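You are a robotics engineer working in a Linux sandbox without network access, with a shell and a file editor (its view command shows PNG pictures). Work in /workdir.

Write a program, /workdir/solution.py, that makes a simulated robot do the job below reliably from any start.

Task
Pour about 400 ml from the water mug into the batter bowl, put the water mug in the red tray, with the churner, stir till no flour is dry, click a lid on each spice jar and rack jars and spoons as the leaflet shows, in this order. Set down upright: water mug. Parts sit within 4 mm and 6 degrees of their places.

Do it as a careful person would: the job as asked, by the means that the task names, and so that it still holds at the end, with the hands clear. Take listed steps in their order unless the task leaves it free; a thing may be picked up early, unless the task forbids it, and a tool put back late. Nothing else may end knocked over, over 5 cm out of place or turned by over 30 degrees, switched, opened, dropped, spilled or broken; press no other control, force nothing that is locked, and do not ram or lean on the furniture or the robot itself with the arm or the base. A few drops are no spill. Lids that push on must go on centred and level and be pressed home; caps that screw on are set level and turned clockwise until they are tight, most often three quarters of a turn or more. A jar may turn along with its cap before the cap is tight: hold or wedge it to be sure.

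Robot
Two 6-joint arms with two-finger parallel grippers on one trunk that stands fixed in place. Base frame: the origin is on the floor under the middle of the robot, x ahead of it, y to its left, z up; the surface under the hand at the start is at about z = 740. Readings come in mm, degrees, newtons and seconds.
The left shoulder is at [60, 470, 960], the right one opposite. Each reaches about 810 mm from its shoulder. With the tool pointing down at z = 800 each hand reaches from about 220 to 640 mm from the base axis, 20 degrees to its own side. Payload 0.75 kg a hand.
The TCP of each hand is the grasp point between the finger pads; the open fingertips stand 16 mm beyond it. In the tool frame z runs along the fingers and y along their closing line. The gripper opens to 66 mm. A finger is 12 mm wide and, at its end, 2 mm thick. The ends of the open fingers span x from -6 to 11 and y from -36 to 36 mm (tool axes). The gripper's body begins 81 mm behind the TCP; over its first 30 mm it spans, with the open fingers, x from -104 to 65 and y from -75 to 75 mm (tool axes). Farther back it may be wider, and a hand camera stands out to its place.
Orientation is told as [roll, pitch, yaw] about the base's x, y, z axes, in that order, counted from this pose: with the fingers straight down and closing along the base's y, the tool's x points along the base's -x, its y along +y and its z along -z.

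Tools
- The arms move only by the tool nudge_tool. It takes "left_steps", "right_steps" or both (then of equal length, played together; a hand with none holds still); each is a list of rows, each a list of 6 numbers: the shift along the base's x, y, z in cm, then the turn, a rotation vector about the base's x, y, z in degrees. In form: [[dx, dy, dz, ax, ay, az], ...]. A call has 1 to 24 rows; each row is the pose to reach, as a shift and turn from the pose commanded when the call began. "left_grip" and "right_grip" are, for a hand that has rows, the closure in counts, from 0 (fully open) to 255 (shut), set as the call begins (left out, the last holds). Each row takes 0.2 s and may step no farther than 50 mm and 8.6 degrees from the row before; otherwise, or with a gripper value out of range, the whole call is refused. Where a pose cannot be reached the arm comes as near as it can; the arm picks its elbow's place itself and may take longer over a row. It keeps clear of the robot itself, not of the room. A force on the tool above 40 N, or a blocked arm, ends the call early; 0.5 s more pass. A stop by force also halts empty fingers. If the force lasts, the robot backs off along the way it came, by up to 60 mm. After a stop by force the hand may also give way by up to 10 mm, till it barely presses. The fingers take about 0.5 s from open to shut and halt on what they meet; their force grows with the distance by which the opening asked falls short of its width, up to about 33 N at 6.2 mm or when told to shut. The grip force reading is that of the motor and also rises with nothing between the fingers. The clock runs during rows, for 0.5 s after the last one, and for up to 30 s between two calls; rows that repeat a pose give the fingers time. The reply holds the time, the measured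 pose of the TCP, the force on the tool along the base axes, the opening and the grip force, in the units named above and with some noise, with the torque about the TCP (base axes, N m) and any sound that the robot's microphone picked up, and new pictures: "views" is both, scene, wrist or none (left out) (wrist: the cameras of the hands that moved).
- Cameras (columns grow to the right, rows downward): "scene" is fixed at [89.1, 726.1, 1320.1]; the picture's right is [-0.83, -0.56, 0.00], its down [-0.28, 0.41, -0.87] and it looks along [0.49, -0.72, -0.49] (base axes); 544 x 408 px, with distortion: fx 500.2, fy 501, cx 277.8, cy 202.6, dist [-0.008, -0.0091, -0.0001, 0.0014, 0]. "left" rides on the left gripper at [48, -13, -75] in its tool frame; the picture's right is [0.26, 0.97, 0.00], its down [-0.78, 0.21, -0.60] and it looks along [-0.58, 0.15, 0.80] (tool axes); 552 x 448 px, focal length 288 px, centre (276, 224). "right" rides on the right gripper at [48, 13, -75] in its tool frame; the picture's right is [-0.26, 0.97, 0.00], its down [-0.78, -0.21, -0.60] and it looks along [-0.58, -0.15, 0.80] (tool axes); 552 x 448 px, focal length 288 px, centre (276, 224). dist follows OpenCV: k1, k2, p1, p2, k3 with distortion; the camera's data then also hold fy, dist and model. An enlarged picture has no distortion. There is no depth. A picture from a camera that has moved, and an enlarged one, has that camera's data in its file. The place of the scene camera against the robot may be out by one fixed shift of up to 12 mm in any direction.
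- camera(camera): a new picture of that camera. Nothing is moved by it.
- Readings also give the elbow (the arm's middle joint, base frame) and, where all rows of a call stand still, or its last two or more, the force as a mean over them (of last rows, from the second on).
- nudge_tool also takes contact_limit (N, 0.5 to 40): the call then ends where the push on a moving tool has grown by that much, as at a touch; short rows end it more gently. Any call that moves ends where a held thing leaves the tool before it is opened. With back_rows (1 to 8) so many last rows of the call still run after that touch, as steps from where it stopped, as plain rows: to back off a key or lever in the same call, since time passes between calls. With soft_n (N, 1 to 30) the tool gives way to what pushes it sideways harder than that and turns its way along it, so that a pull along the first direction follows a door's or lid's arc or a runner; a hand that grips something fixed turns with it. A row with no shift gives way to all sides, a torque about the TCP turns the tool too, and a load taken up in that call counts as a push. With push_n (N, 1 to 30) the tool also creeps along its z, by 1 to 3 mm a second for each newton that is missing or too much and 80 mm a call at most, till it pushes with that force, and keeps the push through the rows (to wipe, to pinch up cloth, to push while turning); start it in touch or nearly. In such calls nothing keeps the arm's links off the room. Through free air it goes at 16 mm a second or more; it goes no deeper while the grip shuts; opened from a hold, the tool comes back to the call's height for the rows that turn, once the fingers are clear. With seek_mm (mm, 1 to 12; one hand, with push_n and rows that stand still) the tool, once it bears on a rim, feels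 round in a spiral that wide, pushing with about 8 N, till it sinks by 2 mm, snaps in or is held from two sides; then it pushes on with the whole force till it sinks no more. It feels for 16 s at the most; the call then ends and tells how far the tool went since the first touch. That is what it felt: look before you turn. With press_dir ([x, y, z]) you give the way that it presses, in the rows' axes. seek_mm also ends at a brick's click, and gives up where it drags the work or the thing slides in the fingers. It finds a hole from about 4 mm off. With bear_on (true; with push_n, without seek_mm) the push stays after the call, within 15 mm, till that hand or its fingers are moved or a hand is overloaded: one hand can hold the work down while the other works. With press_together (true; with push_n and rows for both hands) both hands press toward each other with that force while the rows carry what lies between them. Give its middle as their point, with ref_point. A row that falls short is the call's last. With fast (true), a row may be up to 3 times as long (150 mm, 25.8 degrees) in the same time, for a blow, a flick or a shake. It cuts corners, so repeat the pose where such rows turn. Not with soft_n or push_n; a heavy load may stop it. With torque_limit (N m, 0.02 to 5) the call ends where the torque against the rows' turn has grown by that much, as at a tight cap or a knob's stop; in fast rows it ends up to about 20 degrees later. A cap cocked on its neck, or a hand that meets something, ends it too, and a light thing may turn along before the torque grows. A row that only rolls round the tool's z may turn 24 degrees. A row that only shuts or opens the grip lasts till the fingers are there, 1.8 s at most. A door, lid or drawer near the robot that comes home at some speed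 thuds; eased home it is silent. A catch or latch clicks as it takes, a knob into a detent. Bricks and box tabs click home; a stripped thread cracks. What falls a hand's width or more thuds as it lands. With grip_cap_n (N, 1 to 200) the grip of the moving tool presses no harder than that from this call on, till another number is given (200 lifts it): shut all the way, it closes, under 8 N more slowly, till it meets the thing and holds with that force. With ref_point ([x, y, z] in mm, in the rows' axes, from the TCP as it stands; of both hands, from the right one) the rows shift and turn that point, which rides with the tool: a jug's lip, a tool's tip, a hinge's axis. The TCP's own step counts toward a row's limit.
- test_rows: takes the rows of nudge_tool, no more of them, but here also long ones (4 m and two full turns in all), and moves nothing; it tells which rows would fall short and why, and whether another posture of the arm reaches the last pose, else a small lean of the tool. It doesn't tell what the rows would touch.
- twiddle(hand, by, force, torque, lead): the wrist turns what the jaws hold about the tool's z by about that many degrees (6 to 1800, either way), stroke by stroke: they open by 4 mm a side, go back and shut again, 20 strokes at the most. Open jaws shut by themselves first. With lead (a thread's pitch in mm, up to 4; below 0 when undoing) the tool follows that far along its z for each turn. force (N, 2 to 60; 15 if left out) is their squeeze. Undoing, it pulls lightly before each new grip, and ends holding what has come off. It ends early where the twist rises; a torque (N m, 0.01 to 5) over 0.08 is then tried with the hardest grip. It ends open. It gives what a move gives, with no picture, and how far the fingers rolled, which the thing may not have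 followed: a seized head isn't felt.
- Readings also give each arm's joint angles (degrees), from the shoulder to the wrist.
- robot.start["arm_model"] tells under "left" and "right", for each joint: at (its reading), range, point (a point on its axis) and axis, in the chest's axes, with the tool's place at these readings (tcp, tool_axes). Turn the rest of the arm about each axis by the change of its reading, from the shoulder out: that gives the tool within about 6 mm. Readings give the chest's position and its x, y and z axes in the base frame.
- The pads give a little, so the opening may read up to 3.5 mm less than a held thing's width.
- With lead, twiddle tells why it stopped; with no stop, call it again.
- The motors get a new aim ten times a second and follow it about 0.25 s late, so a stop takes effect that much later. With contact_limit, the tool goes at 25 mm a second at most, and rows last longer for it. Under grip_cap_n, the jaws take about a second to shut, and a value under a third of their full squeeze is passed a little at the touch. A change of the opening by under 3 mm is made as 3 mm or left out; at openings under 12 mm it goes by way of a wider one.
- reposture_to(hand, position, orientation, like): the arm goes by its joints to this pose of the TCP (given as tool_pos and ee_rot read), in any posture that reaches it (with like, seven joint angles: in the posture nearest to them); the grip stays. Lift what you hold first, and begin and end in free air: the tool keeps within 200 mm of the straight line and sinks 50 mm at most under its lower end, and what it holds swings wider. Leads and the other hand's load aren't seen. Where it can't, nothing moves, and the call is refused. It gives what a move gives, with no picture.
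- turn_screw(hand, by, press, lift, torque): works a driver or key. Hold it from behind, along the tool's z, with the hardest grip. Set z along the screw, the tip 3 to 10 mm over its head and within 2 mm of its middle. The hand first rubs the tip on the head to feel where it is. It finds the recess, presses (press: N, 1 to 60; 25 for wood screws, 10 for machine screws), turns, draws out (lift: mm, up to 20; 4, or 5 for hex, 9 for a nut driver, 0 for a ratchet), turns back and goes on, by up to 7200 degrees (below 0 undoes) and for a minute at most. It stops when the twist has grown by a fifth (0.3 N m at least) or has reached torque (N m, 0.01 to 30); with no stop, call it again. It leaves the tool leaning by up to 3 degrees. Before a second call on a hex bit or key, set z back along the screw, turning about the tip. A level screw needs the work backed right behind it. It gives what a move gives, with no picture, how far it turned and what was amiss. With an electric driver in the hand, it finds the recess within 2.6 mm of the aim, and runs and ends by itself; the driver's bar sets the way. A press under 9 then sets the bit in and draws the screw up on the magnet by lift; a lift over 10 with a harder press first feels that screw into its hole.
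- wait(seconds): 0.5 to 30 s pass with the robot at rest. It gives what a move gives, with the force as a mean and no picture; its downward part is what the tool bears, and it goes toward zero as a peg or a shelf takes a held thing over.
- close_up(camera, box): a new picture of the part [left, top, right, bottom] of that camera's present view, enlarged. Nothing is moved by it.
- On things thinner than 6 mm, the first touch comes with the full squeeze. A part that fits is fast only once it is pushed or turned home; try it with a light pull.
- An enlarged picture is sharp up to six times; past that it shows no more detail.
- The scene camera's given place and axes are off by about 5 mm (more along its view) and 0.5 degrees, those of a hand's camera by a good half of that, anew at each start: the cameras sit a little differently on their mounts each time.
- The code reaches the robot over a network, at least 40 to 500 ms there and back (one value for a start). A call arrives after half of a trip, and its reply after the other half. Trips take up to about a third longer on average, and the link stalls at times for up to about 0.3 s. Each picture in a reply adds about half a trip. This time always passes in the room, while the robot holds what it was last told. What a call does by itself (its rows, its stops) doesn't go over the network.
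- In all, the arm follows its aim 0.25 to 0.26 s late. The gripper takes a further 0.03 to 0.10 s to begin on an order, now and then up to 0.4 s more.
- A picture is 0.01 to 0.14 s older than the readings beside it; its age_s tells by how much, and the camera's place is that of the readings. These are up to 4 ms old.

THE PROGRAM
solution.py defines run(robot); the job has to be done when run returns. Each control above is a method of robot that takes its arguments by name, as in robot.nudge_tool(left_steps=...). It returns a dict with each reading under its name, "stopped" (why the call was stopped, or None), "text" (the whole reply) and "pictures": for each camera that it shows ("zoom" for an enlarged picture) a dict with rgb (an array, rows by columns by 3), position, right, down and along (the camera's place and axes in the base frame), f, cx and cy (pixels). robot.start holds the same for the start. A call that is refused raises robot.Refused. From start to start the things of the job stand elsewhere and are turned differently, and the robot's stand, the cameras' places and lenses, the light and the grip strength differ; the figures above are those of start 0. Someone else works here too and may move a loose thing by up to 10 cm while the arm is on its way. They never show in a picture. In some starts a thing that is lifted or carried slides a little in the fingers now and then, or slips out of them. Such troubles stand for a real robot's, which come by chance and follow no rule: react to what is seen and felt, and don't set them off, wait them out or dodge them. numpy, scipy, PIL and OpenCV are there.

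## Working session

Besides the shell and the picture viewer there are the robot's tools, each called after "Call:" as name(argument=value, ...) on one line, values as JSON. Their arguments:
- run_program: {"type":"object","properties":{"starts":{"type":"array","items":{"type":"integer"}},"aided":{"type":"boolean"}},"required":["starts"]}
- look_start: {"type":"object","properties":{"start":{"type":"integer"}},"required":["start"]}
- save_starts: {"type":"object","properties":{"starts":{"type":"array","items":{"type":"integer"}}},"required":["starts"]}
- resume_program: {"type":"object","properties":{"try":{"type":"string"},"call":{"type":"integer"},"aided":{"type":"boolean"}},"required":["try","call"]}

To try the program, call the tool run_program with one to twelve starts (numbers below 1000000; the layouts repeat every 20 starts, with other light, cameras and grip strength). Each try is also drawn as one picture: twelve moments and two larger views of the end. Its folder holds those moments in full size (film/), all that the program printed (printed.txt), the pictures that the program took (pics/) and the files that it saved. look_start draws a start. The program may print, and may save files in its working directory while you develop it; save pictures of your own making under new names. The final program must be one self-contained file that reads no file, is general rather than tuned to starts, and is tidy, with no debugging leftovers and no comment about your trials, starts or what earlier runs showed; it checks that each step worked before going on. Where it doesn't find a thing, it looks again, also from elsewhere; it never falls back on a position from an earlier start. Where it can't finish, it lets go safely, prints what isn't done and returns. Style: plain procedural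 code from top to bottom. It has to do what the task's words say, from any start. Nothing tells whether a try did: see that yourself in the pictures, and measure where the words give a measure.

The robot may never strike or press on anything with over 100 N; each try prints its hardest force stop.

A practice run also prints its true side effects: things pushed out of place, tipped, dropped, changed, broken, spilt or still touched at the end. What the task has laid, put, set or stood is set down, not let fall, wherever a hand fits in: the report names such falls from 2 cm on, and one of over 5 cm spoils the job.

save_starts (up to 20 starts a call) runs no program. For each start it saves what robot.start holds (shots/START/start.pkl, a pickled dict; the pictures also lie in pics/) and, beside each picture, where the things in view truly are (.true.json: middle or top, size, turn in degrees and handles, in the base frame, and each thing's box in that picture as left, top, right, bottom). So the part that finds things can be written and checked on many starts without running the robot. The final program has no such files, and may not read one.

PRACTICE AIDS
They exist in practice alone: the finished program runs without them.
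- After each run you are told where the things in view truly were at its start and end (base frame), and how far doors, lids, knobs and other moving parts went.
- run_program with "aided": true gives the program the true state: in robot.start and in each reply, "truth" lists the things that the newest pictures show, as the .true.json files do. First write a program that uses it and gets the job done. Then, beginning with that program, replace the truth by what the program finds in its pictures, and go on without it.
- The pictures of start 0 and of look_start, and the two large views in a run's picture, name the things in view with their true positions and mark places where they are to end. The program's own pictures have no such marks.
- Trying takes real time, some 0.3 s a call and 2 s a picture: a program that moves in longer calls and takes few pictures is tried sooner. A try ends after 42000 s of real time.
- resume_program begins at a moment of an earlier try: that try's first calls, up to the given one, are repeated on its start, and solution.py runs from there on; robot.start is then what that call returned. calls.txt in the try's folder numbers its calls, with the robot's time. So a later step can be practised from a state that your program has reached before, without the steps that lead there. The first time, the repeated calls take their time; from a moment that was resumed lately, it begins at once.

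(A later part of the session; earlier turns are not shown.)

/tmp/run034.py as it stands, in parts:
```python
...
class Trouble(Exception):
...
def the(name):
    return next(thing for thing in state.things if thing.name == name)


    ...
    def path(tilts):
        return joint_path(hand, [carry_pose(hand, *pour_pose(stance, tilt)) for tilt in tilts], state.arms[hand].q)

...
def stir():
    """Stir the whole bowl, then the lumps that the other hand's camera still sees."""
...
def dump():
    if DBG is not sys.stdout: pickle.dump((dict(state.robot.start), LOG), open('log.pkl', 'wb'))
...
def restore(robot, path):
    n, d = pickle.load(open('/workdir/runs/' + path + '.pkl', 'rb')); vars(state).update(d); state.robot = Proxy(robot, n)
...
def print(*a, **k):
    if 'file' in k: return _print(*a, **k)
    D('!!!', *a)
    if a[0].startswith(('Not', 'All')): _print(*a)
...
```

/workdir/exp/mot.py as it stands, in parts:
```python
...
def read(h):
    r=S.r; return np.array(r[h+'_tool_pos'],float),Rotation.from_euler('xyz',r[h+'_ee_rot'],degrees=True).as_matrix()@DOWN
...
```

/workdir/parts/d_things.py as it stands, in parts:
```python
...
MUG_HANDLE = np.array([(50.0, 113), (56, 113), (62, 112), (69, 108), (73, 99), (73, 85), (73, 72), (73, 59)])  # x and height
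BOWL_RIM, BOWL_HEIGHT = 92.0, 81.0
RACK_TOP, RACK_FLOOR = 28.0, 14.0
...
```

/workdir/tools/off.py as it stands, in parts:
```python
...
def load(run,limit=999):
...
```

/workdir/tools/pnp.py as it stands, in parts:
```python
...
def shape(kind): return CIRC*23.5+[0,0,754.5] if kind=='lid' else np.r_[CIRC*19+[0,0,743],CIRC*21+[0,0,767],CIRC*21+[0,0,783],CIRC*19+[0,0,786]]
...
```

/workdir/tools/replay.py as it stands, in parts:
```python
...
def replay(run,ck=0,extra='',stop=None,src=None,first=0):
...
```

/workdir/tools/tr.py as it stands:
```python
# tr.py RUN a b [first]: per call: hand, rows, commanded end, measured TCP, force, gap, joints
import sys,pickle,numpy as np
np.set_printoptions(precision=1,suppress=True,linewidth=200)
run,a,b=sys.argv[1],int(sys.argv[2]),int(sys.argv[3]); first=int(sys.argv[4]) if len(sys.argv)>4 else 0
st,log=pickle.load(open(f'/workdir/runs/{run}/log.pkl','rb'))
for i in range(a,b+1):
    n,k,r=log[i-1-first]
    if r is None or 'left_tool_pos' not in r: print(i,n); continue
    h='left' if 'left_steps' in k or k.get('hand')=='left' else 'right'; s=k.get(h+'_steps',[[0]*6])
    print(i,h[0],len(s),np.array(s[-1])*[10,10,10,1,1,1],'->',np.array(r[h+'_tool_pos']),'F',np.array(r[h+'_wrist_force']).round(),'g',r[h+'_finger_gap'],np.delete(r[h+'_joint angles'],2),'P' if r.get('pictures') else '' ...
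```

```bash
cd /workdir; ls runs/034_start221 runs/034_start221/film; ls runs/034_start221/pics | grep zoom | grep png | tr '\n' ' '; for d in runs/034_*; do n=$(grep 'lumps \[\]' $d/dbg.txt | sed 's/^\[\([0-9]*\)\].*/\1/'); echo $d $n $(ls $d/pics/*zoom*.png | awk -F/ '{print $NF}' | tr '\n' ' '); done | cut -c1-250; cat tools/mont.py
```

```text
runs/034_start221:
calls.txt
ck_104.pkl
ck_138.pkl
ck_145.pkl
ck_161.pkl
ck_169.pkl
ck_181.pkl
ck_191.pkl
ck_199.pkl
ck_2.pkl
ck_208.pkl
ck_219.pkl
ck_230.pkl
ck_245.pkl
ck_25.pkl
ck_259.pkl
ck_269.pkl
ck_278.pkl
ck_297.pkl
ck_314.pkl
ck_69.pkl
ck_92.pkl
dbg.txt
film
film.png
log.pkl
pics
printed.txt
solution.py

runs/034_start221/film:
00_0s.png
01_26s.png
02_53s.png
03_104s.png
04_133s.png
05_169s.png
06_211s.png
07_263s.png
08_334s.png
09_417s.png
10_515s.png
11_606s.png
038_zoom.png 040_zoom.png 050_zoom.png 087_zoom.png 090_zoom.png 143_zoom.png 155_zoom.png 162_zoom.png 169_zoom.png runs/034_start221 138 038_zoom.png 040_zoom.png 050_zoom.png 087_zoom.png 090_zoom.png 143_zoom.png 155_zoom.png 162_zoom.png 169_zoom.png
runs/034_start223 208 038_zoom.png 040_zoom.png 050_zoom.png 079_zoom.png 081_zoom.png 224_zoom.png 236_zoom.png 244_zoom.png
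runs/034_start224 146 038_zoom.png 040_zoom.png 050_zoom.png 079_zoom.png 081_zoom.png 083_zoom.png 149_zoom.png 162_zoom.png 170_zoom.png 178_zoom.png
runs/034_start226 218 038_zoom.png 040_zoom.png 052_zoom.png 088_zoom.png 090_zoom.png 236_zoom.png 247_zoom.png 254_zoom.png 256_zoom.png
runs/034_start227 169 038_zoom.png 040_zoom.png 050_zoom.png 082_zoom.png 084_zoom.png 094_zoom.png 123_zoom.png 125_zoom.png 185_zoom.png 197_zoom.png 204_zoom.png
runs/034_start229 149 038_zoom.png 040_zoom.png 050_zoom.png 079_zoom.png 081_zoom.png 155_zoom.png 168_zoom.png 176_zoom.png 181_zoom.png
runs/034_start230 123 040_zoom.png 042_zoom.png 052_zoom.png 081_zoom.png 083_zoom.png 130_zoom.png 142_zoom.png 149_zoom.png 151_zoom.png 154_zoom.png
runs/034_start232 174 038_zoom.png 040_zoom.png 051_zoom.png 083_zoom.png 085_zoom.png 181_zoom.png 193_zoom.png 201_zoom.png 209_zoom.png
runs/034_start233 152 038_zoom.png 040_zoom.png 052_zoom.png 080_zoom.png 082_zoom.png 158_zoom.png 171_zoom.png 179_zoom.png 183_zoom.png
runs/034_start235 164 038_zoom.png 040_zoom.png 050_zoom.png 080_zoom.png 082_zoom.png 175_zoom.png 187_zoom.png 195_zoom.png 197_zoom.png
runs/034_start237 180 038_zoom.png 040_zoom.png 051_zoom.png 083_zoom.png 085_zoom.png 088_zoom.png 190_zoom.png 201_zoom.png 208_zoom.png 215_zoom.png
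runs/034_start238 138 038_zoom.png 040_zoom.png 056_zoom.png 088_zoom.png 090_zoom.png 147_zoom.png 159_zoom.png 166_zoom.png 170_zoom.png
import sys,cv2,numpy as np
# usage: mont.py out cols file[:r]...
out,cols=sys.argv[1],int(sys.argv[2]); ims=[]
gam=1.0; sc=1.0
for f in sys.argv[3:]:
    if f.startswith('g='): gam=float(f[2:]); continue
    if f.startswith('s='): sc=float(f[2:]); continue
    im=cv2.imread(f.split(':')[0])
    if f.endswith(':r'): im=im[::-1,::-1]
    im=(255*(im/255.)**gam).astype(np.uint8)
    if sc!=1: im=cv2.resize(im,None,fx=sc,fy=sc,interpolation=cv2.INTER_AREA)
    ims.append(im)
H=max(i.shape[0] for i in ims); W=max(i.shape[1] for i in ims)
rows=(len(ims)+cols-1)//cols
o=np.zeros((rows*H,cols*W,3),np.uint8)
for k,i in enumerate(ims): o[k//cols*H:k//cols*H+i.shape[0],k%cols*W:k%cols*W+i.shape[1]]=i
cv2.imwrite(out,o)
```

View /workdir/runs/034_start224/film.png

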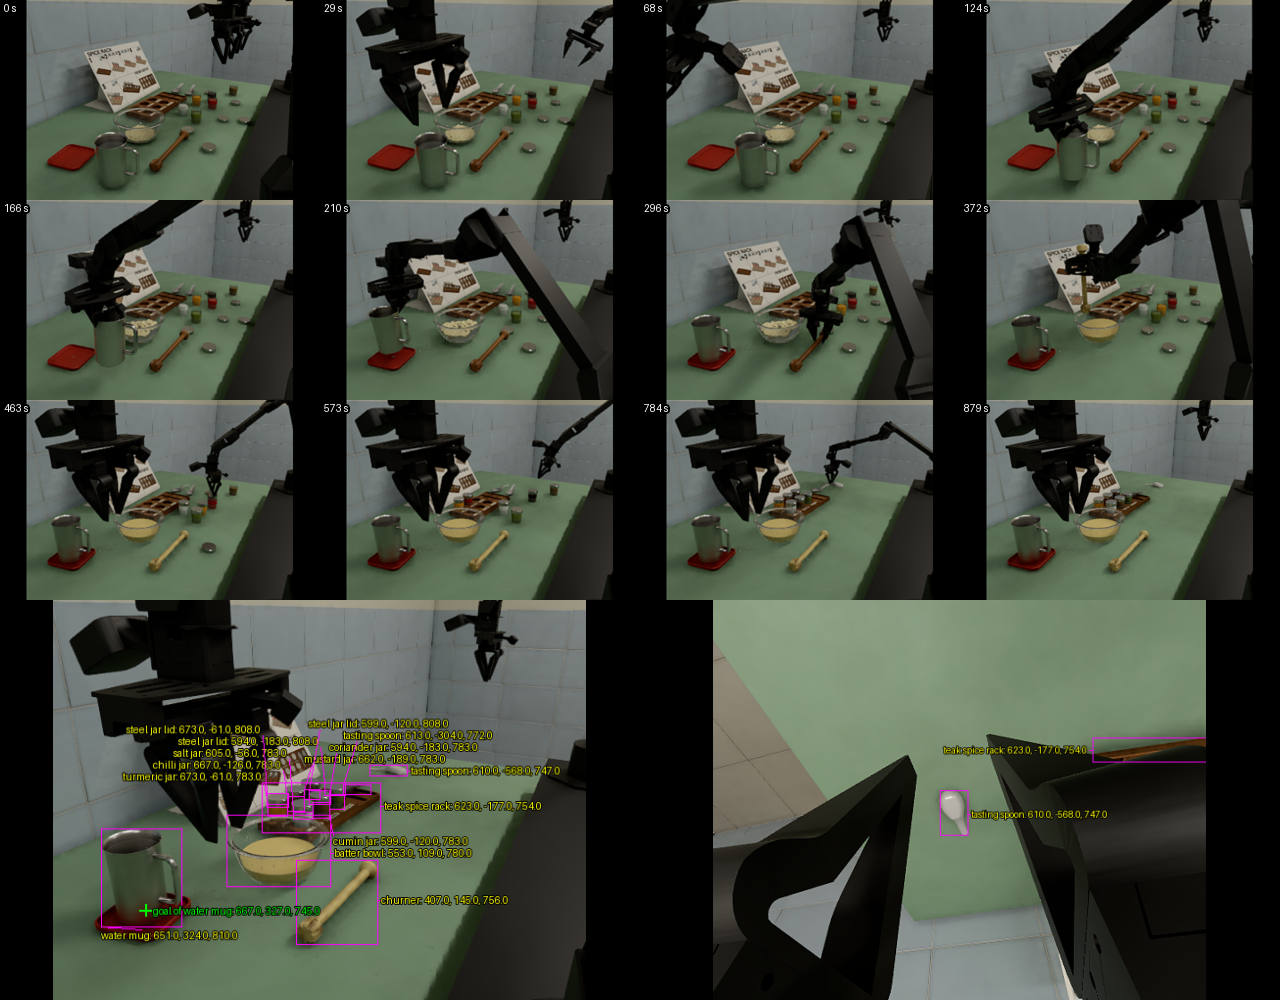

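```bash
cd /workdir; python tools/mont.py view/a.png 4 s=0.62 $(for d in runs/034_*; do ls $d/pics/*zoom*.png | tail -1; done); python - <<'E'
import cv2,glob,numpy as np
ims=[]
for d in sorted(glob.glob('runs/034_*')):
    im=cv2.imread(sorted(glob.glob(d+'/film/*.png'))[-1]); print(im.shape,end=' ')
    ims.append(im)
H,W=ims[0].shape[:2]
o=np.vstack([np.hstack([cv2.resize(i[int(H*.3):int(H*.95),int(W*.0):int(W*.8)],(480,292)) for i in ims[k:k+3]]) for k in range(0,12,3)]); cv2.imwrite('view/b.png',o)
E
grep -n "" runs/034_start224/dbg.txt | sed -n '/rack spoon 2 sim/,$p' | cut -c1-190 | head -60
```

```text
(400, 640, 3) (400, 640, 3) (400, 640, 3) (400, 640, 3) (400, 640, 3) (400, 640, 3) (400, 640, 3) (400, 640, 3) (400, 640, 3) (400, 640, 3) (400, 640, 3) (400, 640, 3) 288:[301] ===== rack spoon 2 sim 648.4 cpu 54.0 wall 151.7
289:[301] GRIP spoon 2 r tilt15 sw93 c3.1 r515
290:[302]   sight spoon 2 match 1.00 shown 1.00 [0.9 0.  0.2] [-0. -0. -1.] d 197.5
291:[302]   seen True spoon 2 [ 574.5 -439.5] -83.8 jump 0.7 
292:[303]   sight spoon 2 match 1.00 shown 0.73 [ 0.7 -0.4  0.2] [ 0.  -0.   0.3] d 156.2
293:[305]   settle [-1.2  0.8 -2.2] 1 [ 0.6 -0.5 -1.1]
294:[306]   settle [ 0.6 -0.5 -1. ] 0 [ 0.6 -0.5 -1. ]
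295:[308]   gap 18.8 off [-2.6  0.  -0.8] [ 5.5  0.6 -0.4]
296:[308] PUT spoon 2 r tilt15 sw0 c0.0 r460
297:[309]   settle [-1.5  1.  -0.2] 0 [-1.5  1.  -0.2]
298:[312]   lower (7, 3, -0.5) [ 1.5 -1.  12.8 -0.1  0.1] -> [-0.9  0.3  0.3  0.4  0.1] [-4.1  1.   2. ]
299:[313] GRIP spoon 2 r tilt20 sw0 c0.0 r461
300:[314]   sight spoon 2 match 1.00 shown 0.89 [ 1.6  0.9 -0.5] [-0.  -0.   0.6] d 222.0
301:[314]   seen True spoon 2 [ 503.6 -590.6] 165.4 jump 2.2 
302:[315]   sight spoon 2 match 1.00 shown 0.73 [-0.3  0.1 -0.8] [-0.  -0.   0.3] d 156.7
303:[317]   settle [ 1.5  1.  -0.2] 1 [ 1.   0.2 -0.4]
304:[318]   settle [ 0.5  0.2 -0.6] 0 [ 0.5  0.2 -0.6]
305:[320]   gap 18.5 off [-2.1  0.   0.4] [ 3.5 -0.1 -0.1]
306:[321] TEXT stopped in row 7 (right hand): the held thing left the tool; the commanded pose is now the measured one
307:[321] !!! While trying to rack spoon 2: the right arm was stopped: stopped in row 7 (right hand): the held thing left the tool; the commanded pose is now the measured one.
308:[326] FIND 3 []
309:[326] GRIP spoon 2 r tilt0 sw-162 c1.8 r559
310:[327]   sight spoon 2 match 1.00 shown 1.00 [ 3.  -5.8 -4.1] [-0.  -0.  -5.1] d 197.7
311:[327]   seen True spoon 2 [ 617.3 -571. ] 2.4 jump 8.1 
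312:[328]   sight spoon 2 match 0.79 shown 0.75 [-0.8 -1.8 -3.2] [-0.  -0.  -0.6] d 157.9
313:[329]   settle [-0.1 -0.9  1. ] 0 [-0.1 -0.9  1. ]
314:[330]   settle [-0.1 -0.9  0.8] 0 [-0.1 -0.9  0.8]
315:[332] !!! While trying to rack spoon 2: the fingers do not hold the spoon 2.
316:[333] GRIP spoon 2 r tilt0 sw-167 c2.6 r566
317:[334]   sight spoon 2 match 0.95 shown 0.84 [-1.6 -1.3 -1.5] [-0.  -0.   0.1] d 226.9
318:[334]   seen True spoon 2 [ 616.6 -572. ] 1.9 jump 1.2 
319:[335]   sight spoon 2 match 0.72 shown 0.73 [-0.7 -1.2 -3.3] [-0.  -0.   0.1] d 155.5
320:[336]   settle [-0.4 -0.9 -0.7] 0 [-0.4 -0.9 -0.7]
321:[337]   settle [ 0.4 -0.9 -0.5] 0 [ 0.4 -0.9 -0.5]
322:[339] !!! While trying to rack spoon 2: the fingers do not hold the spoon 2.
323:[340] GRIP spoon 2 r tilt0 sw-167 c2.5 r565
324:[341]   sight spoon 2 match 0.92 shown 0.82 [-2.8 -1.9 -1.6] [-0.  -0.  -0.5] d 219.0
325:[341]   seen True spoon 2 [ 615.1 -573.7] 0.6 jump 2.3 
326:[342]   sight spoon 2 match 0.82 shown 0.75 [-1.  -1.3 -3.2] [-0.  -0.   0.1] d 159.4
327:[345]   settle [0.1 1.6 1.7] 2 [ 0.3  0.3 -1.2]
328:[346]   settle [-0.3  0.3 -1.6] 0 [-0.3  0.3 -1.6]
329:[348] !!! While trying to rack spoon 2: the fingers do not hold the spoon 2.
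330:[349] GRIP spoon 2 r tilt0 sw-168 c2.3 r564
331:[350]   sight spoon 2 match 0.92 shown 0.86 [-1.5 -1.5 -2. ] [-0.  -0.   0.1] d 223.5
332:[350]   seen True spoon 2 [ 614.7 -575. ] 0.0 jump 1.3 
333:[351]   sight spoon 2 match 0.69 shown 0.73 [-0.7 -1.  -3.2] [-0.  -0.   0.1] d 158.3
334:[352]   settle [-1.   0.1 -0.1] 0 [-1.   0.1 -0.1]
335:[357]   settle [-1.4 -0.1 -1.3] 4 [ 1.7 -0.5  1.8]
336:[359] !!! While trying to rack spoon 2: the fingers do not hold the spoon 2.
337:[360] GRIP spoon 2 r tilt0 sw-169 c2.3 r564
338:[361]   sight spoon 2 match 0.89 shown 0.84 [-1.4 -0.2 -1.7] [-0.  -0.   0.7] d 219.7
339:[361]   seen True spoon 2 [ 614.4 -575. ] 0.2 jump 0.3 
340:[362]   sight spoon 2 match 0.72 shown 0.73 [-0.7 -0.8 -3.8] [-0.  -0.  -0.1] d 149.9
341:[366]   settle [ 1.  -0.3 -1.7] 3 [ 0.5 -0.2 -0.6]
342:[367]   settle [ 0.7 -0.   0. ] 0 [ 0.7 -0.   0. ]
343:[369] !!! While trying to rack spoon 2: the fingers do not hold the spoon 2.
344:[370] GRIP spoon 2 r tilt0 sw-169 c2.3 r564
345:[371]   sight spoon 2 match 0.95 shown 0.84 [-1.  -1.  -1.7] [-0.  -0.   0.6] d 223.7
346:[371]   seen True spoon 2 [ 614.5 -575.7] 0.1 jump 0.8 
347:[372]   sight spoon 2 match 0.69 shown 0.73 [-1.  -0.3 -3.6] [-0.  -0.   0.3] d 155.2
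```

View /workdir/view/a.png

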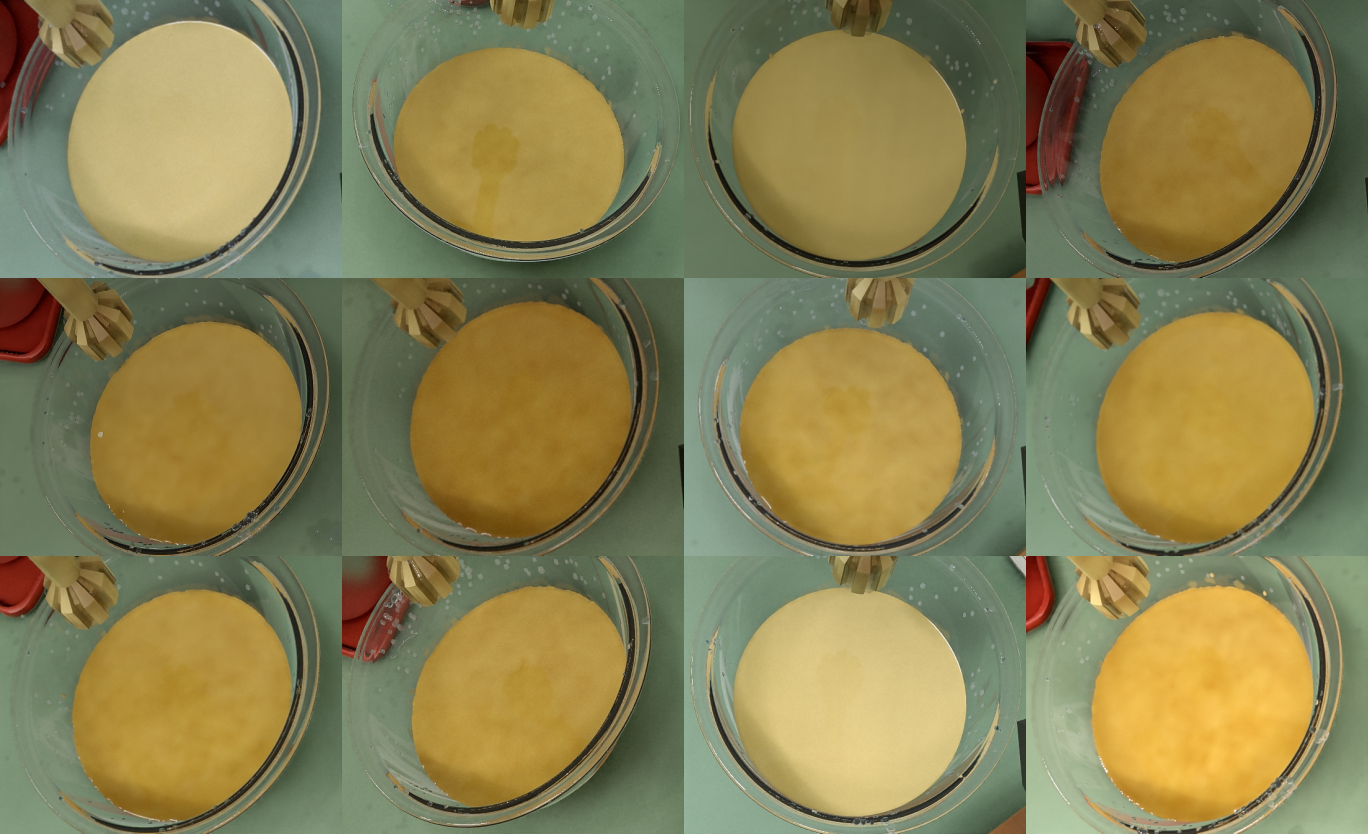

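View /workdir/view/b.png

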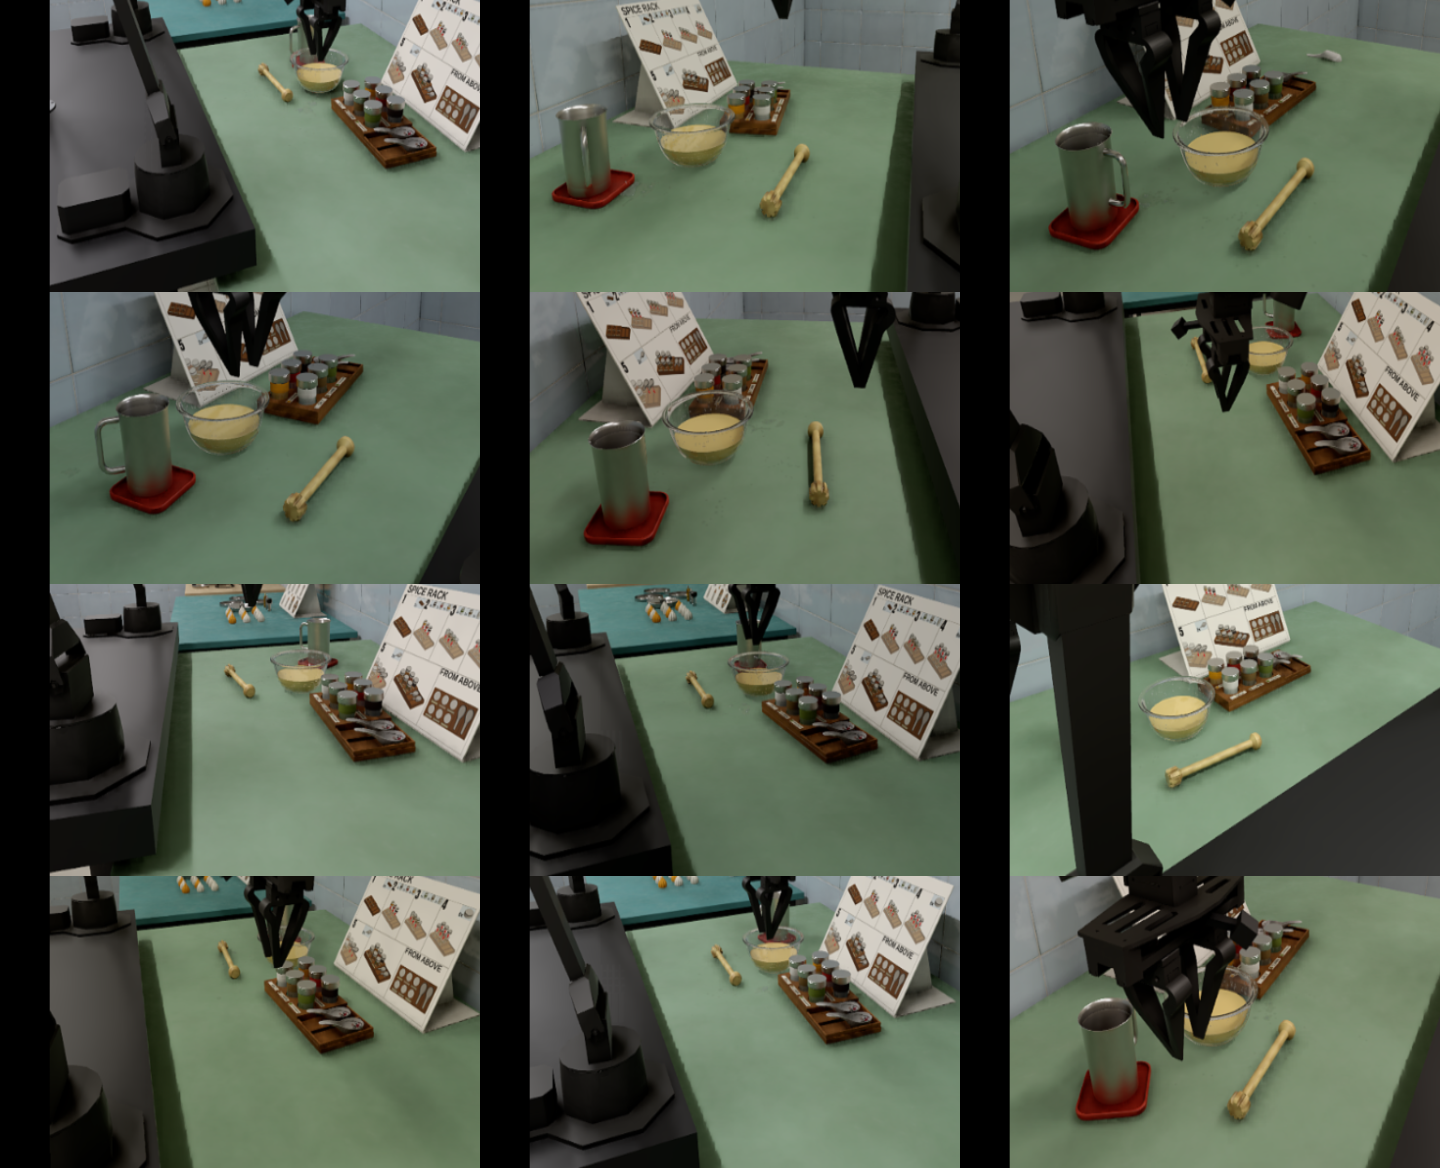

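```bash
cd /workdir; python - <<'E'
import cv2,glob,numpy as np
def z(s,k=-1): return cv2.imread(sorted(glob.glob('runs/034_start%d/pics/*zoom*.png'%s))[k])
def crop(im,x,y,r=70): return cv2.resize(cv2.copyMakeBorder(im,r,r,r,r,0)[y:y+2*r,x:x+2*r],(360,360),interpolation=cv2.INTER_CUBIC)
print(z(227).shape)
a=[crop(z(227),162,252),crop(z(227),230,400),crop(z(229),190,380),crop(z(226),180,380)]
b=[crop(z(230,-3),140,350),crop(z(230,-2),140,350),crop(z(230),140,350),crop(z(238),160,370)]
c=[cv2.resize(z(227,-2),(360,360)),cv2.resize(z(230,-3),(360,360)),cv2.resize(z(230,-2),(360,360)),cv2.resize(z(235,-2),(360,360))]
cv2.imwrite('view/a.png',np.vstack([np.hstack(a),np.hstack(b),np.hstack(c)]))
E
grep -h 'TIP\|tipped\|level\|WATER' runs/034_start2{27,32,37,26}/dbg.txt | cut -c1-120
```

```text
(448, 552, 3)
[27]   level 104.5 0.175 452.4
[29]   level 102.5 0.249 443.2
[29] WATER 447.8
[37] TIP 447.8 47.8 81.8 nearer 0 side -1 sim 121.3
[49]   tipped sim 162.3 wall 39.5 4.3
[62]   level 23.0 0.141 89.4
[64]   level 20.0 0.220 76.5
[64] WATER 82.9
[72] TIP 82.9 47.8 81.8 nearer 0 side -1 sim 205.9
[84]   tipped sim 245.9 wall 53.1 4.3
[97]   level 20.0 0.189 76.5
[99]   level 17.5 0.222 65.8
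[99] WATER 71.2
[27]   level 104.0 0.200 450.1
[29]   level 104.5 0.214 452.4
[29] WATER 451.2
[38] TIP 451.2 51.2 81.4 nearer 0 side -1 sim 114.8
[50]   tipped sim 152.7 wall 37.8 4.0
[63]   level 23.0 0.168 89.4
[65]   level 19.5 0.224 74.4
[65] WATER 81.9
[27]   level 104.0 0.241 450.1
[29]   level 103.5 0.220 447.8
[29] WATER 448.9
[38] TIP 448.9 48.9 81.7 nearer 0 side -1 sim 113.8
[50]   tipped sim 151.8 wall 36.5 3.5
[63]   level 4.0 0.150 8.4
[65]   level 18.5 0.202 70.1
[67]   level 7.5 0.139 23.2
[67] WATER 15.8
[27]   level 104.0 0.241 450.1
[29]   level 104.0 0.236 450.1
[29] WATER 450.1
[39] TIP 450.1 50.1 81.5 nearer 0 side 1 sim 124.4
[50]   tipped sim 161.9 wall 51.0 3.6
[67]   level 9.0 0.254 29.6
[69]   level 9.0 0.168 29.6
[69] WATER 29.6
```

View /workdir/view/a.png

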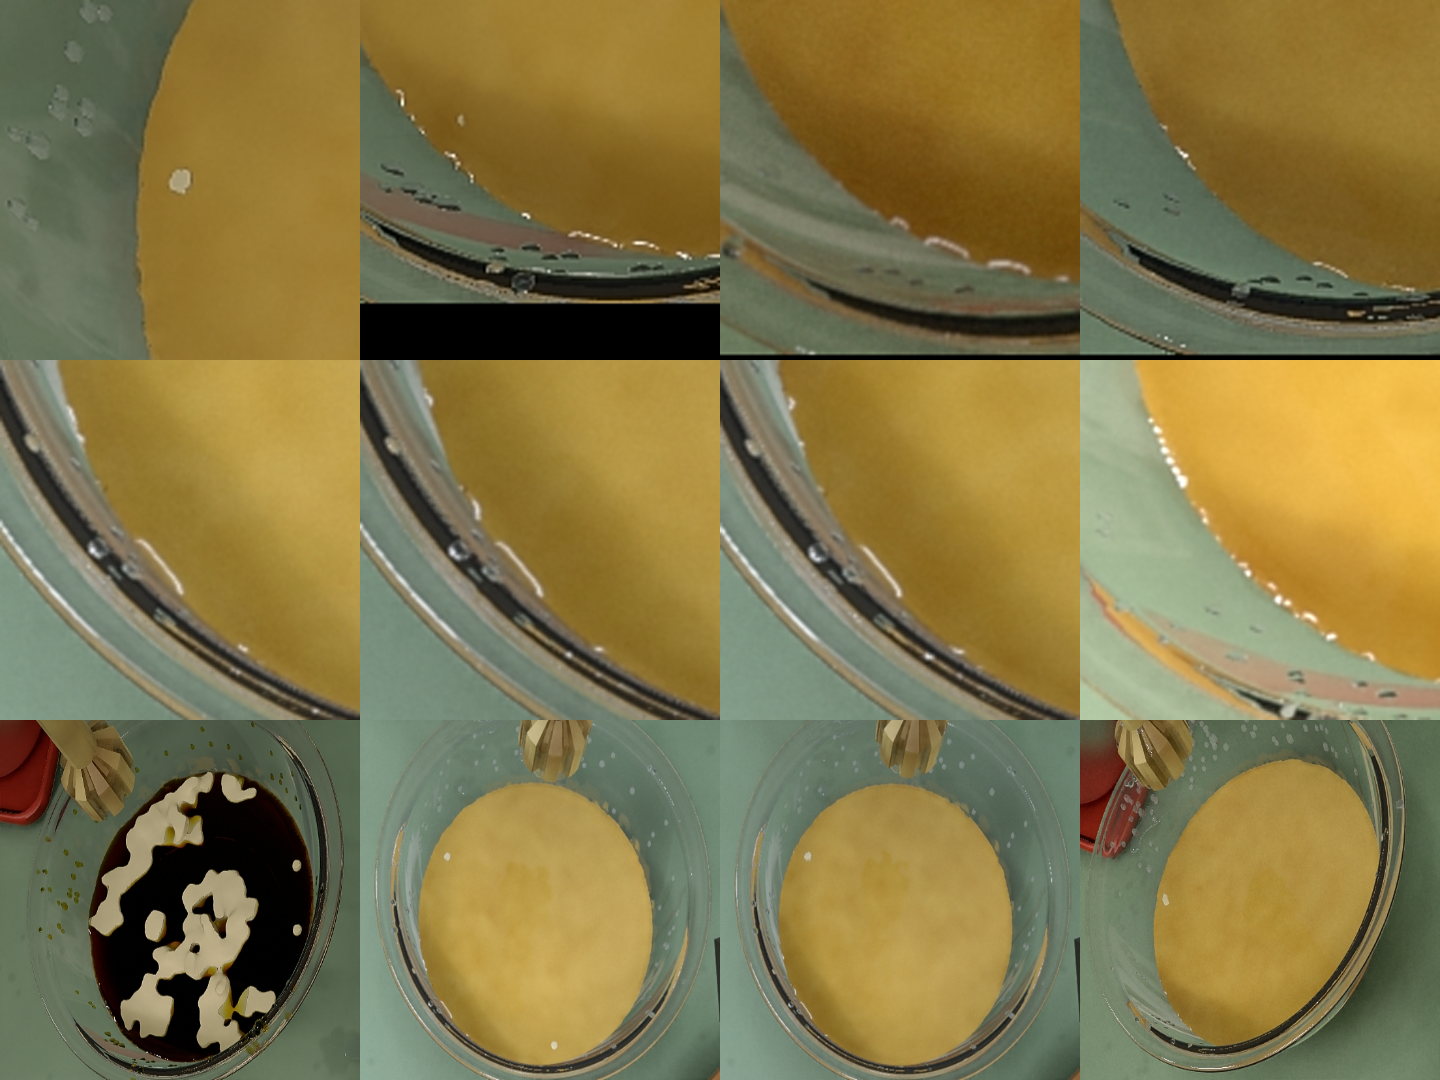

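```bash
cd /workdir; cat > /tmp/sl.py <<'E'
import pickle,glob,numpy as np
for d in sorted(glob.glob('/workdir/runs/034_*')):
    s,L=pickle.load(open(d+'/log.pkl','rb'))
    T=np.array([(r['t'],r['wall']) for n,k,r in L if r and 't' in r])
    z=[r['t'] for n,k,r in L if n=='close_up' and r and 't' in r]
    last=float([l for l in open(d+'/dbg.txt') if 'lumps []' in l][0].split('sim')[1].split()[0])
    g=last+np.arange(-100,200,20); w=np.interp(g,T[:,0],T[:,1])
    rate=np.diff(T[:,1])/np.maximum(np.diff(T[:,0]),.1); slow=T[1:,0][(rate>25)&(np.diff(T[:,0])>1)]
    print(d[-3:],np.round(np.diff(w)/20).astype(int),'slow till %+.0f'%(slow.max()-last))
E
python /tmp/sl.py; python tools/mont.py view/a.png 8 s=0.33 $(for s in 221 223 224 226 227 229 230 232 233 235 237 238; do n=$(grep -c lumps runs/034_start$s/dbg.txt); f=$(ls runs/034_start$s/pics/*zoom*.png | tail -$n); echo $f; for i in $(seq $n 3); do echo runs/034_start$s/pics/038_zoom.png | sed 's/230.pics.038/230\/pics\/040/'; done; done); cat tools/replay.py; grep -n "def enlarge" -A22 parts/c_view.py; grep -n "def make_view" -A22 parts/c_view.py
```

```text
221 [  1   2  71 106  97   2   2   2   2   2   2   2   2   2] slow till -1
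223 [  2   1   2  92 109 104  71  71  53  54  53  68  57  14] slow till +165
224 [  1   2  98 109  96   2   2   2   2   2   2   2   2   2] slow till -2
226 [  1   2  21 111 111  67  69  53  51  52  62  57  44   3] slow till +161
227 [  2   2   2  92 114  96  73  61  53  56  58  66  49  18] slow till +169
229 [  1   2  45 103 108  91  72  58  52  54  56  66  34   2] slow till +153
230 [  2   2  63 102 104  81  71  55  51  53  54  65  50  27] slow till +174
232 [  1   2  84 103 107  70  69  53  48  51  52  63  48  34] slow till +194
233 [  1   1  28 101 102 100  68  67  51  52  50  66  55  30] slow till +174
235 [  2   2  27 102 111  97  71  63  53  55  58  67  50  26] slow till +173
237 [ 27  29  97 100  71   2   2   2   2   1   1   1   2   2] slow till -1
238 [  1   2  41 101 109  88  73  57  52  54  57  65  33   1] slow till +152
# replay(run, ck, extra='', stop=None): runs a try's solution.py (+extra source defining main) from a checkpoint on its logged replies
import pickle,sys,os,cv2,numpy as np
class End(BaseException): pass
def replay(run,ck=0,extra='',stop=None,src=None,first=0):
    st,log=pickle.load(open(f'/workdir/runs/{run}/log.pkl','rb')); os.makedirs('/tmp/replay',exist_ok=True); os.chdir('/tmp/replay')
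    G={'__name__':'sol'}; src=src or f'/workdir/runs/{run}/solution.py'; exec(compile(open(src).read()+extra,src,'exec'),G)
    G['DBG']=open('/tmp/replay/dbg.txt','w',buffering=1); G['dump']=lambda:None
    class R:
        start=st; Refused=type('Refused',(Exception,),{}); i=ck-first
        def __getattr__(s,name):
            def g(**k):
                G['last_args']=k
                if s.i>=len(log) or (stop and G['state'].robot.n>=stop) or log[s.i][0]!=name: raise End()
                s.i+=1
                if log[s.i-1][2] is None: raise s.Refused('x')
                r=dict(log[s.i-1][2])
                if r.get('pictures'): r['pictures']={c:dict(p,rgb=cv2.imdecode(p['rgb'],1)) for c,p in r['pictures'].items()}
                return r
            return g
    try: G['main'](R())
    except End as e:
        tb=e.__traceback__; G['frames']={}
        while tb: G['frames'][tb.tb_frame.f_code.co_name]=tb.tb_frame.f_locals; tb=tb.tb_next
    os.chdir('/workdir'); return G
73:def make_view(hand, picture):
74-    arm = state.arms[hand]
75-    axes = camera_axes(picture) @ arm.mount[1].T
76-    view = blank_view(hand, nominal_joints(hand, picture['position'] - axes @ arm.mount[0], axes, arm.q), picture)
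77-    view.rgb = cv2.GaussianBlur(picture['rgb'].astype(np.float32), (0, 0), 0.6)
78-    logs = np.log(view.rgb + 4)
79-    view.colour = np.dstack([logs[..., 0] - logs[..., 1], logs[..., 2] - logs[..., 1], logs[..., 1]])
80-    spots = project(view, table_grid(8))
81-    seen = sample(view.colour, spots)[sample(view.free, spots) > 0.99]
82-    green = seen[(seen[:, 0] < -0.07) & (seen[:, 1] < -0.04) & (seen[:, 1] > -0.45) & (seen[:, 2] > 3.9)]
83-    if len(green) > 40:
84-        arm.table_colour = np.median(green, axis=0)
85-    view.colour -= arm.table_colour
86-    view.colour[view.rgb.min(2) > 225] = GLINT
87-    return view
88-
89-
90-def table_grid(step):
91-    return np.stack(np.meshgrid(*[np.arange(a, b, step) for a, b in SEARCH_AREA.T], [TABLE], indexing='ij'), -1)[:, :, 0]
92-
93-
94-def likeness(colours, name):
95-    """How well colours match a named one, from 0 to 1."""
```

View /workdir/view/a.png

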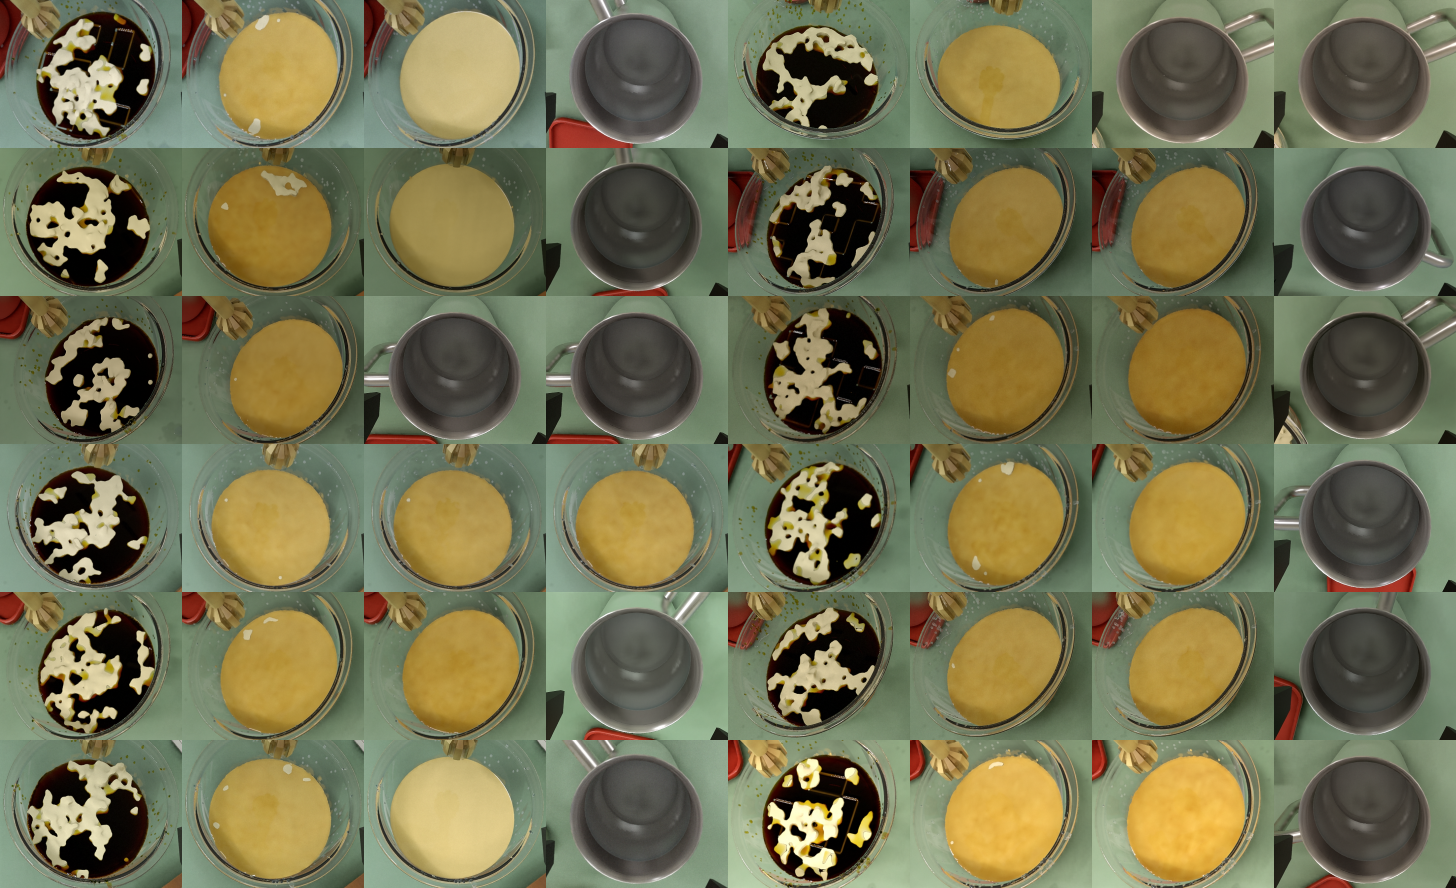

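```bash
cd /workdir; cat > /tmp/ev.py <<'E'
import sys,pickle,glob,numpy as np,cv2,os
exec(open('/workdir/tools/replay.py').read())
s=sys.argv[1]; run='034_start'+s
cks=sorted(int(os.path.basename(f)[3:-4]) for f in glob.glob('/workdir/runs/%s/ck_*.pkl'%run))
line=[l for l in open('/workdir/runs/%s/dbg.txt'%run) if '===== stir' in l][0]; ck=int(line[1:line.index(']')])
extra='''
VIEWS=[]
_enl=enlarge
def enlarge(v,p,r):
    z=_enl(v,p,r); VIEWS.append((z,the('bowl').origin.copy())); return z
def must_end(): return None
def checkpoint(t): pass
def main(robot):
    restore(robot,'%s/ck_%d'); stir()
'''%(run,ck)
G=replay(run,ck,extra)
out=[]
for z,b in G['VIEWS']:
    spots=np.stack(np.meshgrid(*[np.arange(-71,71,.5)]*2,[42.]),-1)[:,:,0]
    rays=z.place-b-spots; at_rim=spots+rays*(G['BOWL_HEIGHT']-42)/rays[...,2:]; L=G['length']
    inside=(L(spots[...,:2])<71)&(L(at_rim[...,:2])<G['BOWL_RIM']-8)&G['shows'](z,b+spots)
    out.append((G['sample'](z.colour,G['project'](z,b+spots)),inside,spots))
pickle.dump(out,open('/tmp/ev_%s.pkl'%s,'wb'))
E
time (echo 221 223 224 226 227 229 230 232 233 235 237 238 | xargs -n1 -P2 python /tmp/ev.py 2>&1 | tail -5)
cat > /tmp/ev2.py <<'E'
import pickle,numpy as np,cv2
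np.set_printoptions(precision=3,suppress=True,linewidth=200)
for s in '221 223 224 226 227 229 230 232 233 235 237 238'.split():
    for k,(c,ins,sp) in enumerate(pickle.load(open('/tmp/ev_%s.pkl'%s,'rb'))):
        if k==0: continue
        r=np.linalg.norm(sp[...,:2],axis=-1); mid=ins&(r<45)
        hp=cv2.GaussianBlur(c,(0,0),3)-cv2.GaussianBlur(c,(0,0),12)
        white=ins&(c[...,0]>.12)&(c[...,1]>-.13)&(c[...,2]>.1)
        res=[]
        for n in (3,4,5):
            cnt,p=cv2.connectedComponents(cv2.morphologyEx(white.astype(np.uint8),cv2.MORPH_OPEN,np.ones((n,n))))
            res.append(sorted([(int((p==i).sum()/4),int(r[p==i].mean())) for i in range(1,cnt)])[::-1][:5])
        print(s,k,np.median(c[mid],0),'mot',np.median(abs(hp[mid]),0)*100,res[0],'|',res[1])
E
python /tmp/ev2.py; python tools/tr.py 034_start224 318 322; python tools/tr.py 034_start223 358 363
```

```text
221 1 [ 0.207 -0.045  0.237] mot [ 3.525 11.536 36.199] [(5031, 38), (142, 62), (140, 59), (29, 66)] | [(5021, 38), (142, 61), (140, 59), (27, 67)]
221 2 [ 0.334 -0.546  0.187] mot [0.305 1.113 0.676] [(176, 61), (174, 63), (8, 61), (6, 66)] | [(176, 61), (174, 64), (7, 61), (6, 66)]
221 3 [ 0.257 -0.255  0.361] mot [0.064 0.228 0.195] [(3, 69), (2, 69), (2, 69), (2, 69), (2, 69)] | []
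223 1 [ 0.333 -0.241 -2.46 ] mot [ 3.751  5.199 40.854] [(2404, 53), (2399, 39), (164, 61), (141, 56), (26, 63)] | [(2401, 54), (2395, 38), (162, 61), (139, 55), (23, 62)]
223 2 [ 0.341 -0.461  0.129] mot [0.255 0.944 0.626] [] | []
224 1 [ 0.22  -0.006  0.228] mot [ 3.237  5.864 46.221] [(4910, 37), (421, 55), (250, 57), (240, 55), (30, 63)] | [(4904, 37), (420, 55), (248, 58), (240, 54), (30, 62)]
224 2 [ 0.393 -0.667  0.203] mot [0.495 1.472 0.915] [(770, 51), (42, 58)] | [(768, 52), (42, 58)]
224 3 [ 0.276 -0.284  0.389] mot [0.052 0.211 0.274] [] | []
226 1 [ 0.242 -0.009 -2.767] mot [ 3.531  6.081 43.594] [(1886, 37), (1732, 50), (228, 60), (214, 55), (194, 26)] | [(1883, 37), (1721, 51), (214, 56), (194, 26), (172, 59)]
226 2 [ 0.374 -0.561  0.288] mot [0.303 1.199 0.715] [(14, 67)] | [(12, 66)]
226 3 [ 0.384 -0.589  0.272] mot [0.399 1.293 0.851] [] | []
227 1 [ 0.221  0.018 -2.978] mot [ 3.424  5.213 61.057] [(2909, 34), (1598, 54), (157, 60), (153, 62), (138, 25)] | [(2908, 34), (1597, 55), (156, 59), (152, 62), (138, 25)]
227 2 [ 0.361 -0.626  0.205] mot [0.312 1.23  0.742] [(8, 61)] | [(7, 62)]
229 1 [ 0.217 -0.     0.116] mot [ 4.02   5.979 45.264] [(4390, 36), (798, 55), (269, 58), (116, 59), (17, 62)] | [(4384, 36), (795, 54), (269, 58), (116, 59), (17, 61)]
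229 2 [ 0.373 -0.685  0.136] mot [0.377 1.602 0.83 ] [(77, 63), (22, 63), (10, 64)] | [(77, 64), (22, 64), (8, 64)]
229 3 [ 0.388 -0.746  0.101] mot [0.508 1.68  0.998] [] | []
230 1 [ 0.219 -0.031  0.188] mot [ 5.17   6.208 40.992] [(4391, 35), (593, 57), (145, 58), (141, 58), (121, 51)] | [(4388, 35), (592, 56), (144, 58), (139, 57), (121, 52)]
230 2 [ 0.333 -0.491  0.212] mot [0.321 1.1   0.672] [(8, 62), (8, 62)] | [(8, 62), (8, 61)]
230 3 [ 0.341 -0.511  0.195] mot [0.262 1.109 0.668] [(11, 62)] | [(11, 62)]
230 4 [ 0.349 -0.544  0.172] mot [0.349 1.404 0.89 ] [] | []
232 1 [ 0.221 -0.015 -0.245] mot [ 4.551 16.465 44.366] [(4166, 42), (124, 21), (105, 54), (90, 24), (74, 62)] | [(3641, 41), (517, 49), (123, 20), (105, 54), (90, 23)]
232 2 [ 0.375 -0.674  0.156] mot [0.498 1.8   1.018] [(173, 60), (110, 58), (10, 58), (6, 63)] | [(171, 60), (109, 57), (10, 59), (5, 62)]
232 3 [ 0.377 -0.669  0.149] mot [0.282 1.201 0.545] [] | []
233 1 [ 0.213 -0.019  0.039] mot [ 4.062 10.771 52.331] [(4648, 37), (587, 58), (191, 59), (162, 54), (105, 65)] | [(4642, 38), (491, 57), (191, 58), (162, 53), (105, 65)]
233 2 [ 0.345 -0.579  0.16 ] mot [0.33  1.199 0.628] [(104, 59), (61, 59)] | [(104, 59), (59, 60)]
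233 3 [ 0.36  -0.644  0.126] mot [0.349 1.354 0.775] [] | []
235 1 [ 0.219 -0.01  -0.219] mot [ 3.875  6.734 47.874] [(4142, 35), (1302, 55), (11, 56), (6, 56), (6, 56)] | [(4137, 35), (951, 53), (345, 61), (9, 57), (4, 56)]
235 2 [ 0.341 -0.534  0.203] mot [0.362 1.237 0.829] [(16, 63)] | [(14, 64)]
235 3 [ 0.342 -0.546  0.187] mot [0.333 1.314 0.752] [] | []
237 1 [ 0.216 -0.031  0.141] mot [ 3.803  5.008 37.297] [(5657, 40), (79, 67), (48, 50), (3, 69)] | [(5654, 40), (78, 66), (47, 50)]
237 2 [ 0.328 -0.465  0.252] mot [0.27  0.978 0.552] [(87, 57), (33, 66), (28, 57), (23, 62)] | [(87, 58), (32, 66), (27, 58), (22, 63)]
237 3 [ 0.273 -0.214  0.343] mot [0.063 0.22  0.254] [(3, 66), (2, 66), (2, 66)] | []
238 1 [ 0.235 -0.022 -0.594] mot [ 7.03  17.911 61.103] [(259, 56), (145, 58), (93, 19), (92, 25), (88, 57)] | [(254, 57), (144, 59), (91, 25), (91, 19), (70, 66)]
238 2 [ 0.342 -0.617  0.172] mot [0.312 1.471 0.756] [(71, 61), (9, 68)] | [(70, 61), (8, 68)]
238 3 [ 0.356 -0.67   0.138] mot [0.457 1.699 0.921] [] | []
318 r 2 [-0.  0.  0.  0. -0. -0.] -> [ 487.7 -585.   766.4] F [ 6. -1. -5.] g 31.8 [-15.2  28.6 114.7   1.1  17.   -2.4]  
319 r 5 [-0.  0. -0.  0.  0. -0.] -> [ 486.6 -585.7  766.5] F [ 2. -1. -0.] g 18.7 [-15.5  28.5 114.8   2.4  17.   -3.9]  
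320 r 3 [ 0.  0.  0.  0.  0. -0.] -> [ 486.5 -585.8  766.7] F [ 4. -0. -0.] g 18.5 [-15.5  28.5 114.8   2.1  17.   -3.3]  
321 r 12 [ 57.3 342.6 195.1   3.5  15.   10.7] -> [ 555.3 -448.9  892.3] F [-2.  1. -0.] g 0.0 [ 2.4 24.  90.3  0.2 52.5 10.9] P STOP
322 r 6 [ 2.9  0.3 65.7  0.1 -2.4  0. ] -> [ 556.8 -448.1  946.2] F [ 2.  0. -4.] g 25.0 [ 2.4 20.  85.9  0.3 59.5 10.9]  
358 r 6 [  50.2    7.6 -176.4    2.7  -13.5   -0.2] -> [ 599.7 -185.6  794.8] F [1. 0. 2.] g 17.5 [29.8 50.4 63.8 -8.4 46.5 22.6]  
359 r 2 [ 2.1  4.6 18.   0.8 -1.5  0.2] -> [ 598.1 -185.   793.4] F [10.  6. -4.] g 17.5 [30.1 50.4 64.2 -9.2 46.2 23.4]  
360 r 2 [ -3.1  -2.8 -23.8  -0.5   1.6  -0.3] -> [ 597.9 -184.4  789.4] F [-2. -0.  0.] g 17.5 [30.1 50.7 64.6 -9.  45.4 23.6]  
361 r 2 [ 0.2  0.1 -3.8 -0.  -0.   0.1] -> [ 596.  -184.5  784.4] F [-2.  0.  2.] g 17.5 [30.  51.1 64.6 -8.5 45.3 23.3]  
362 r 2 [-0.2 -0.1 -3.9 -0.1  0.   0.1] -> [ 596.3 -184.5  778.3] F [-1.  0.  1.] g 6.0 [30.  51.7 64.7 -8.6 44.5 23.3]  STOP
363 r 5 [ 6.9  4.6 75.5  1.6 -2.5  0.3] -> [ 601.5 -181.2  837.5] F [ 4.  2. -3.] g 5.8 [30.  46.8 62.4 -7.6 50.3 21.7]  
real	0m9.469s
user	0m16.330s
sys	0m1.387s
```

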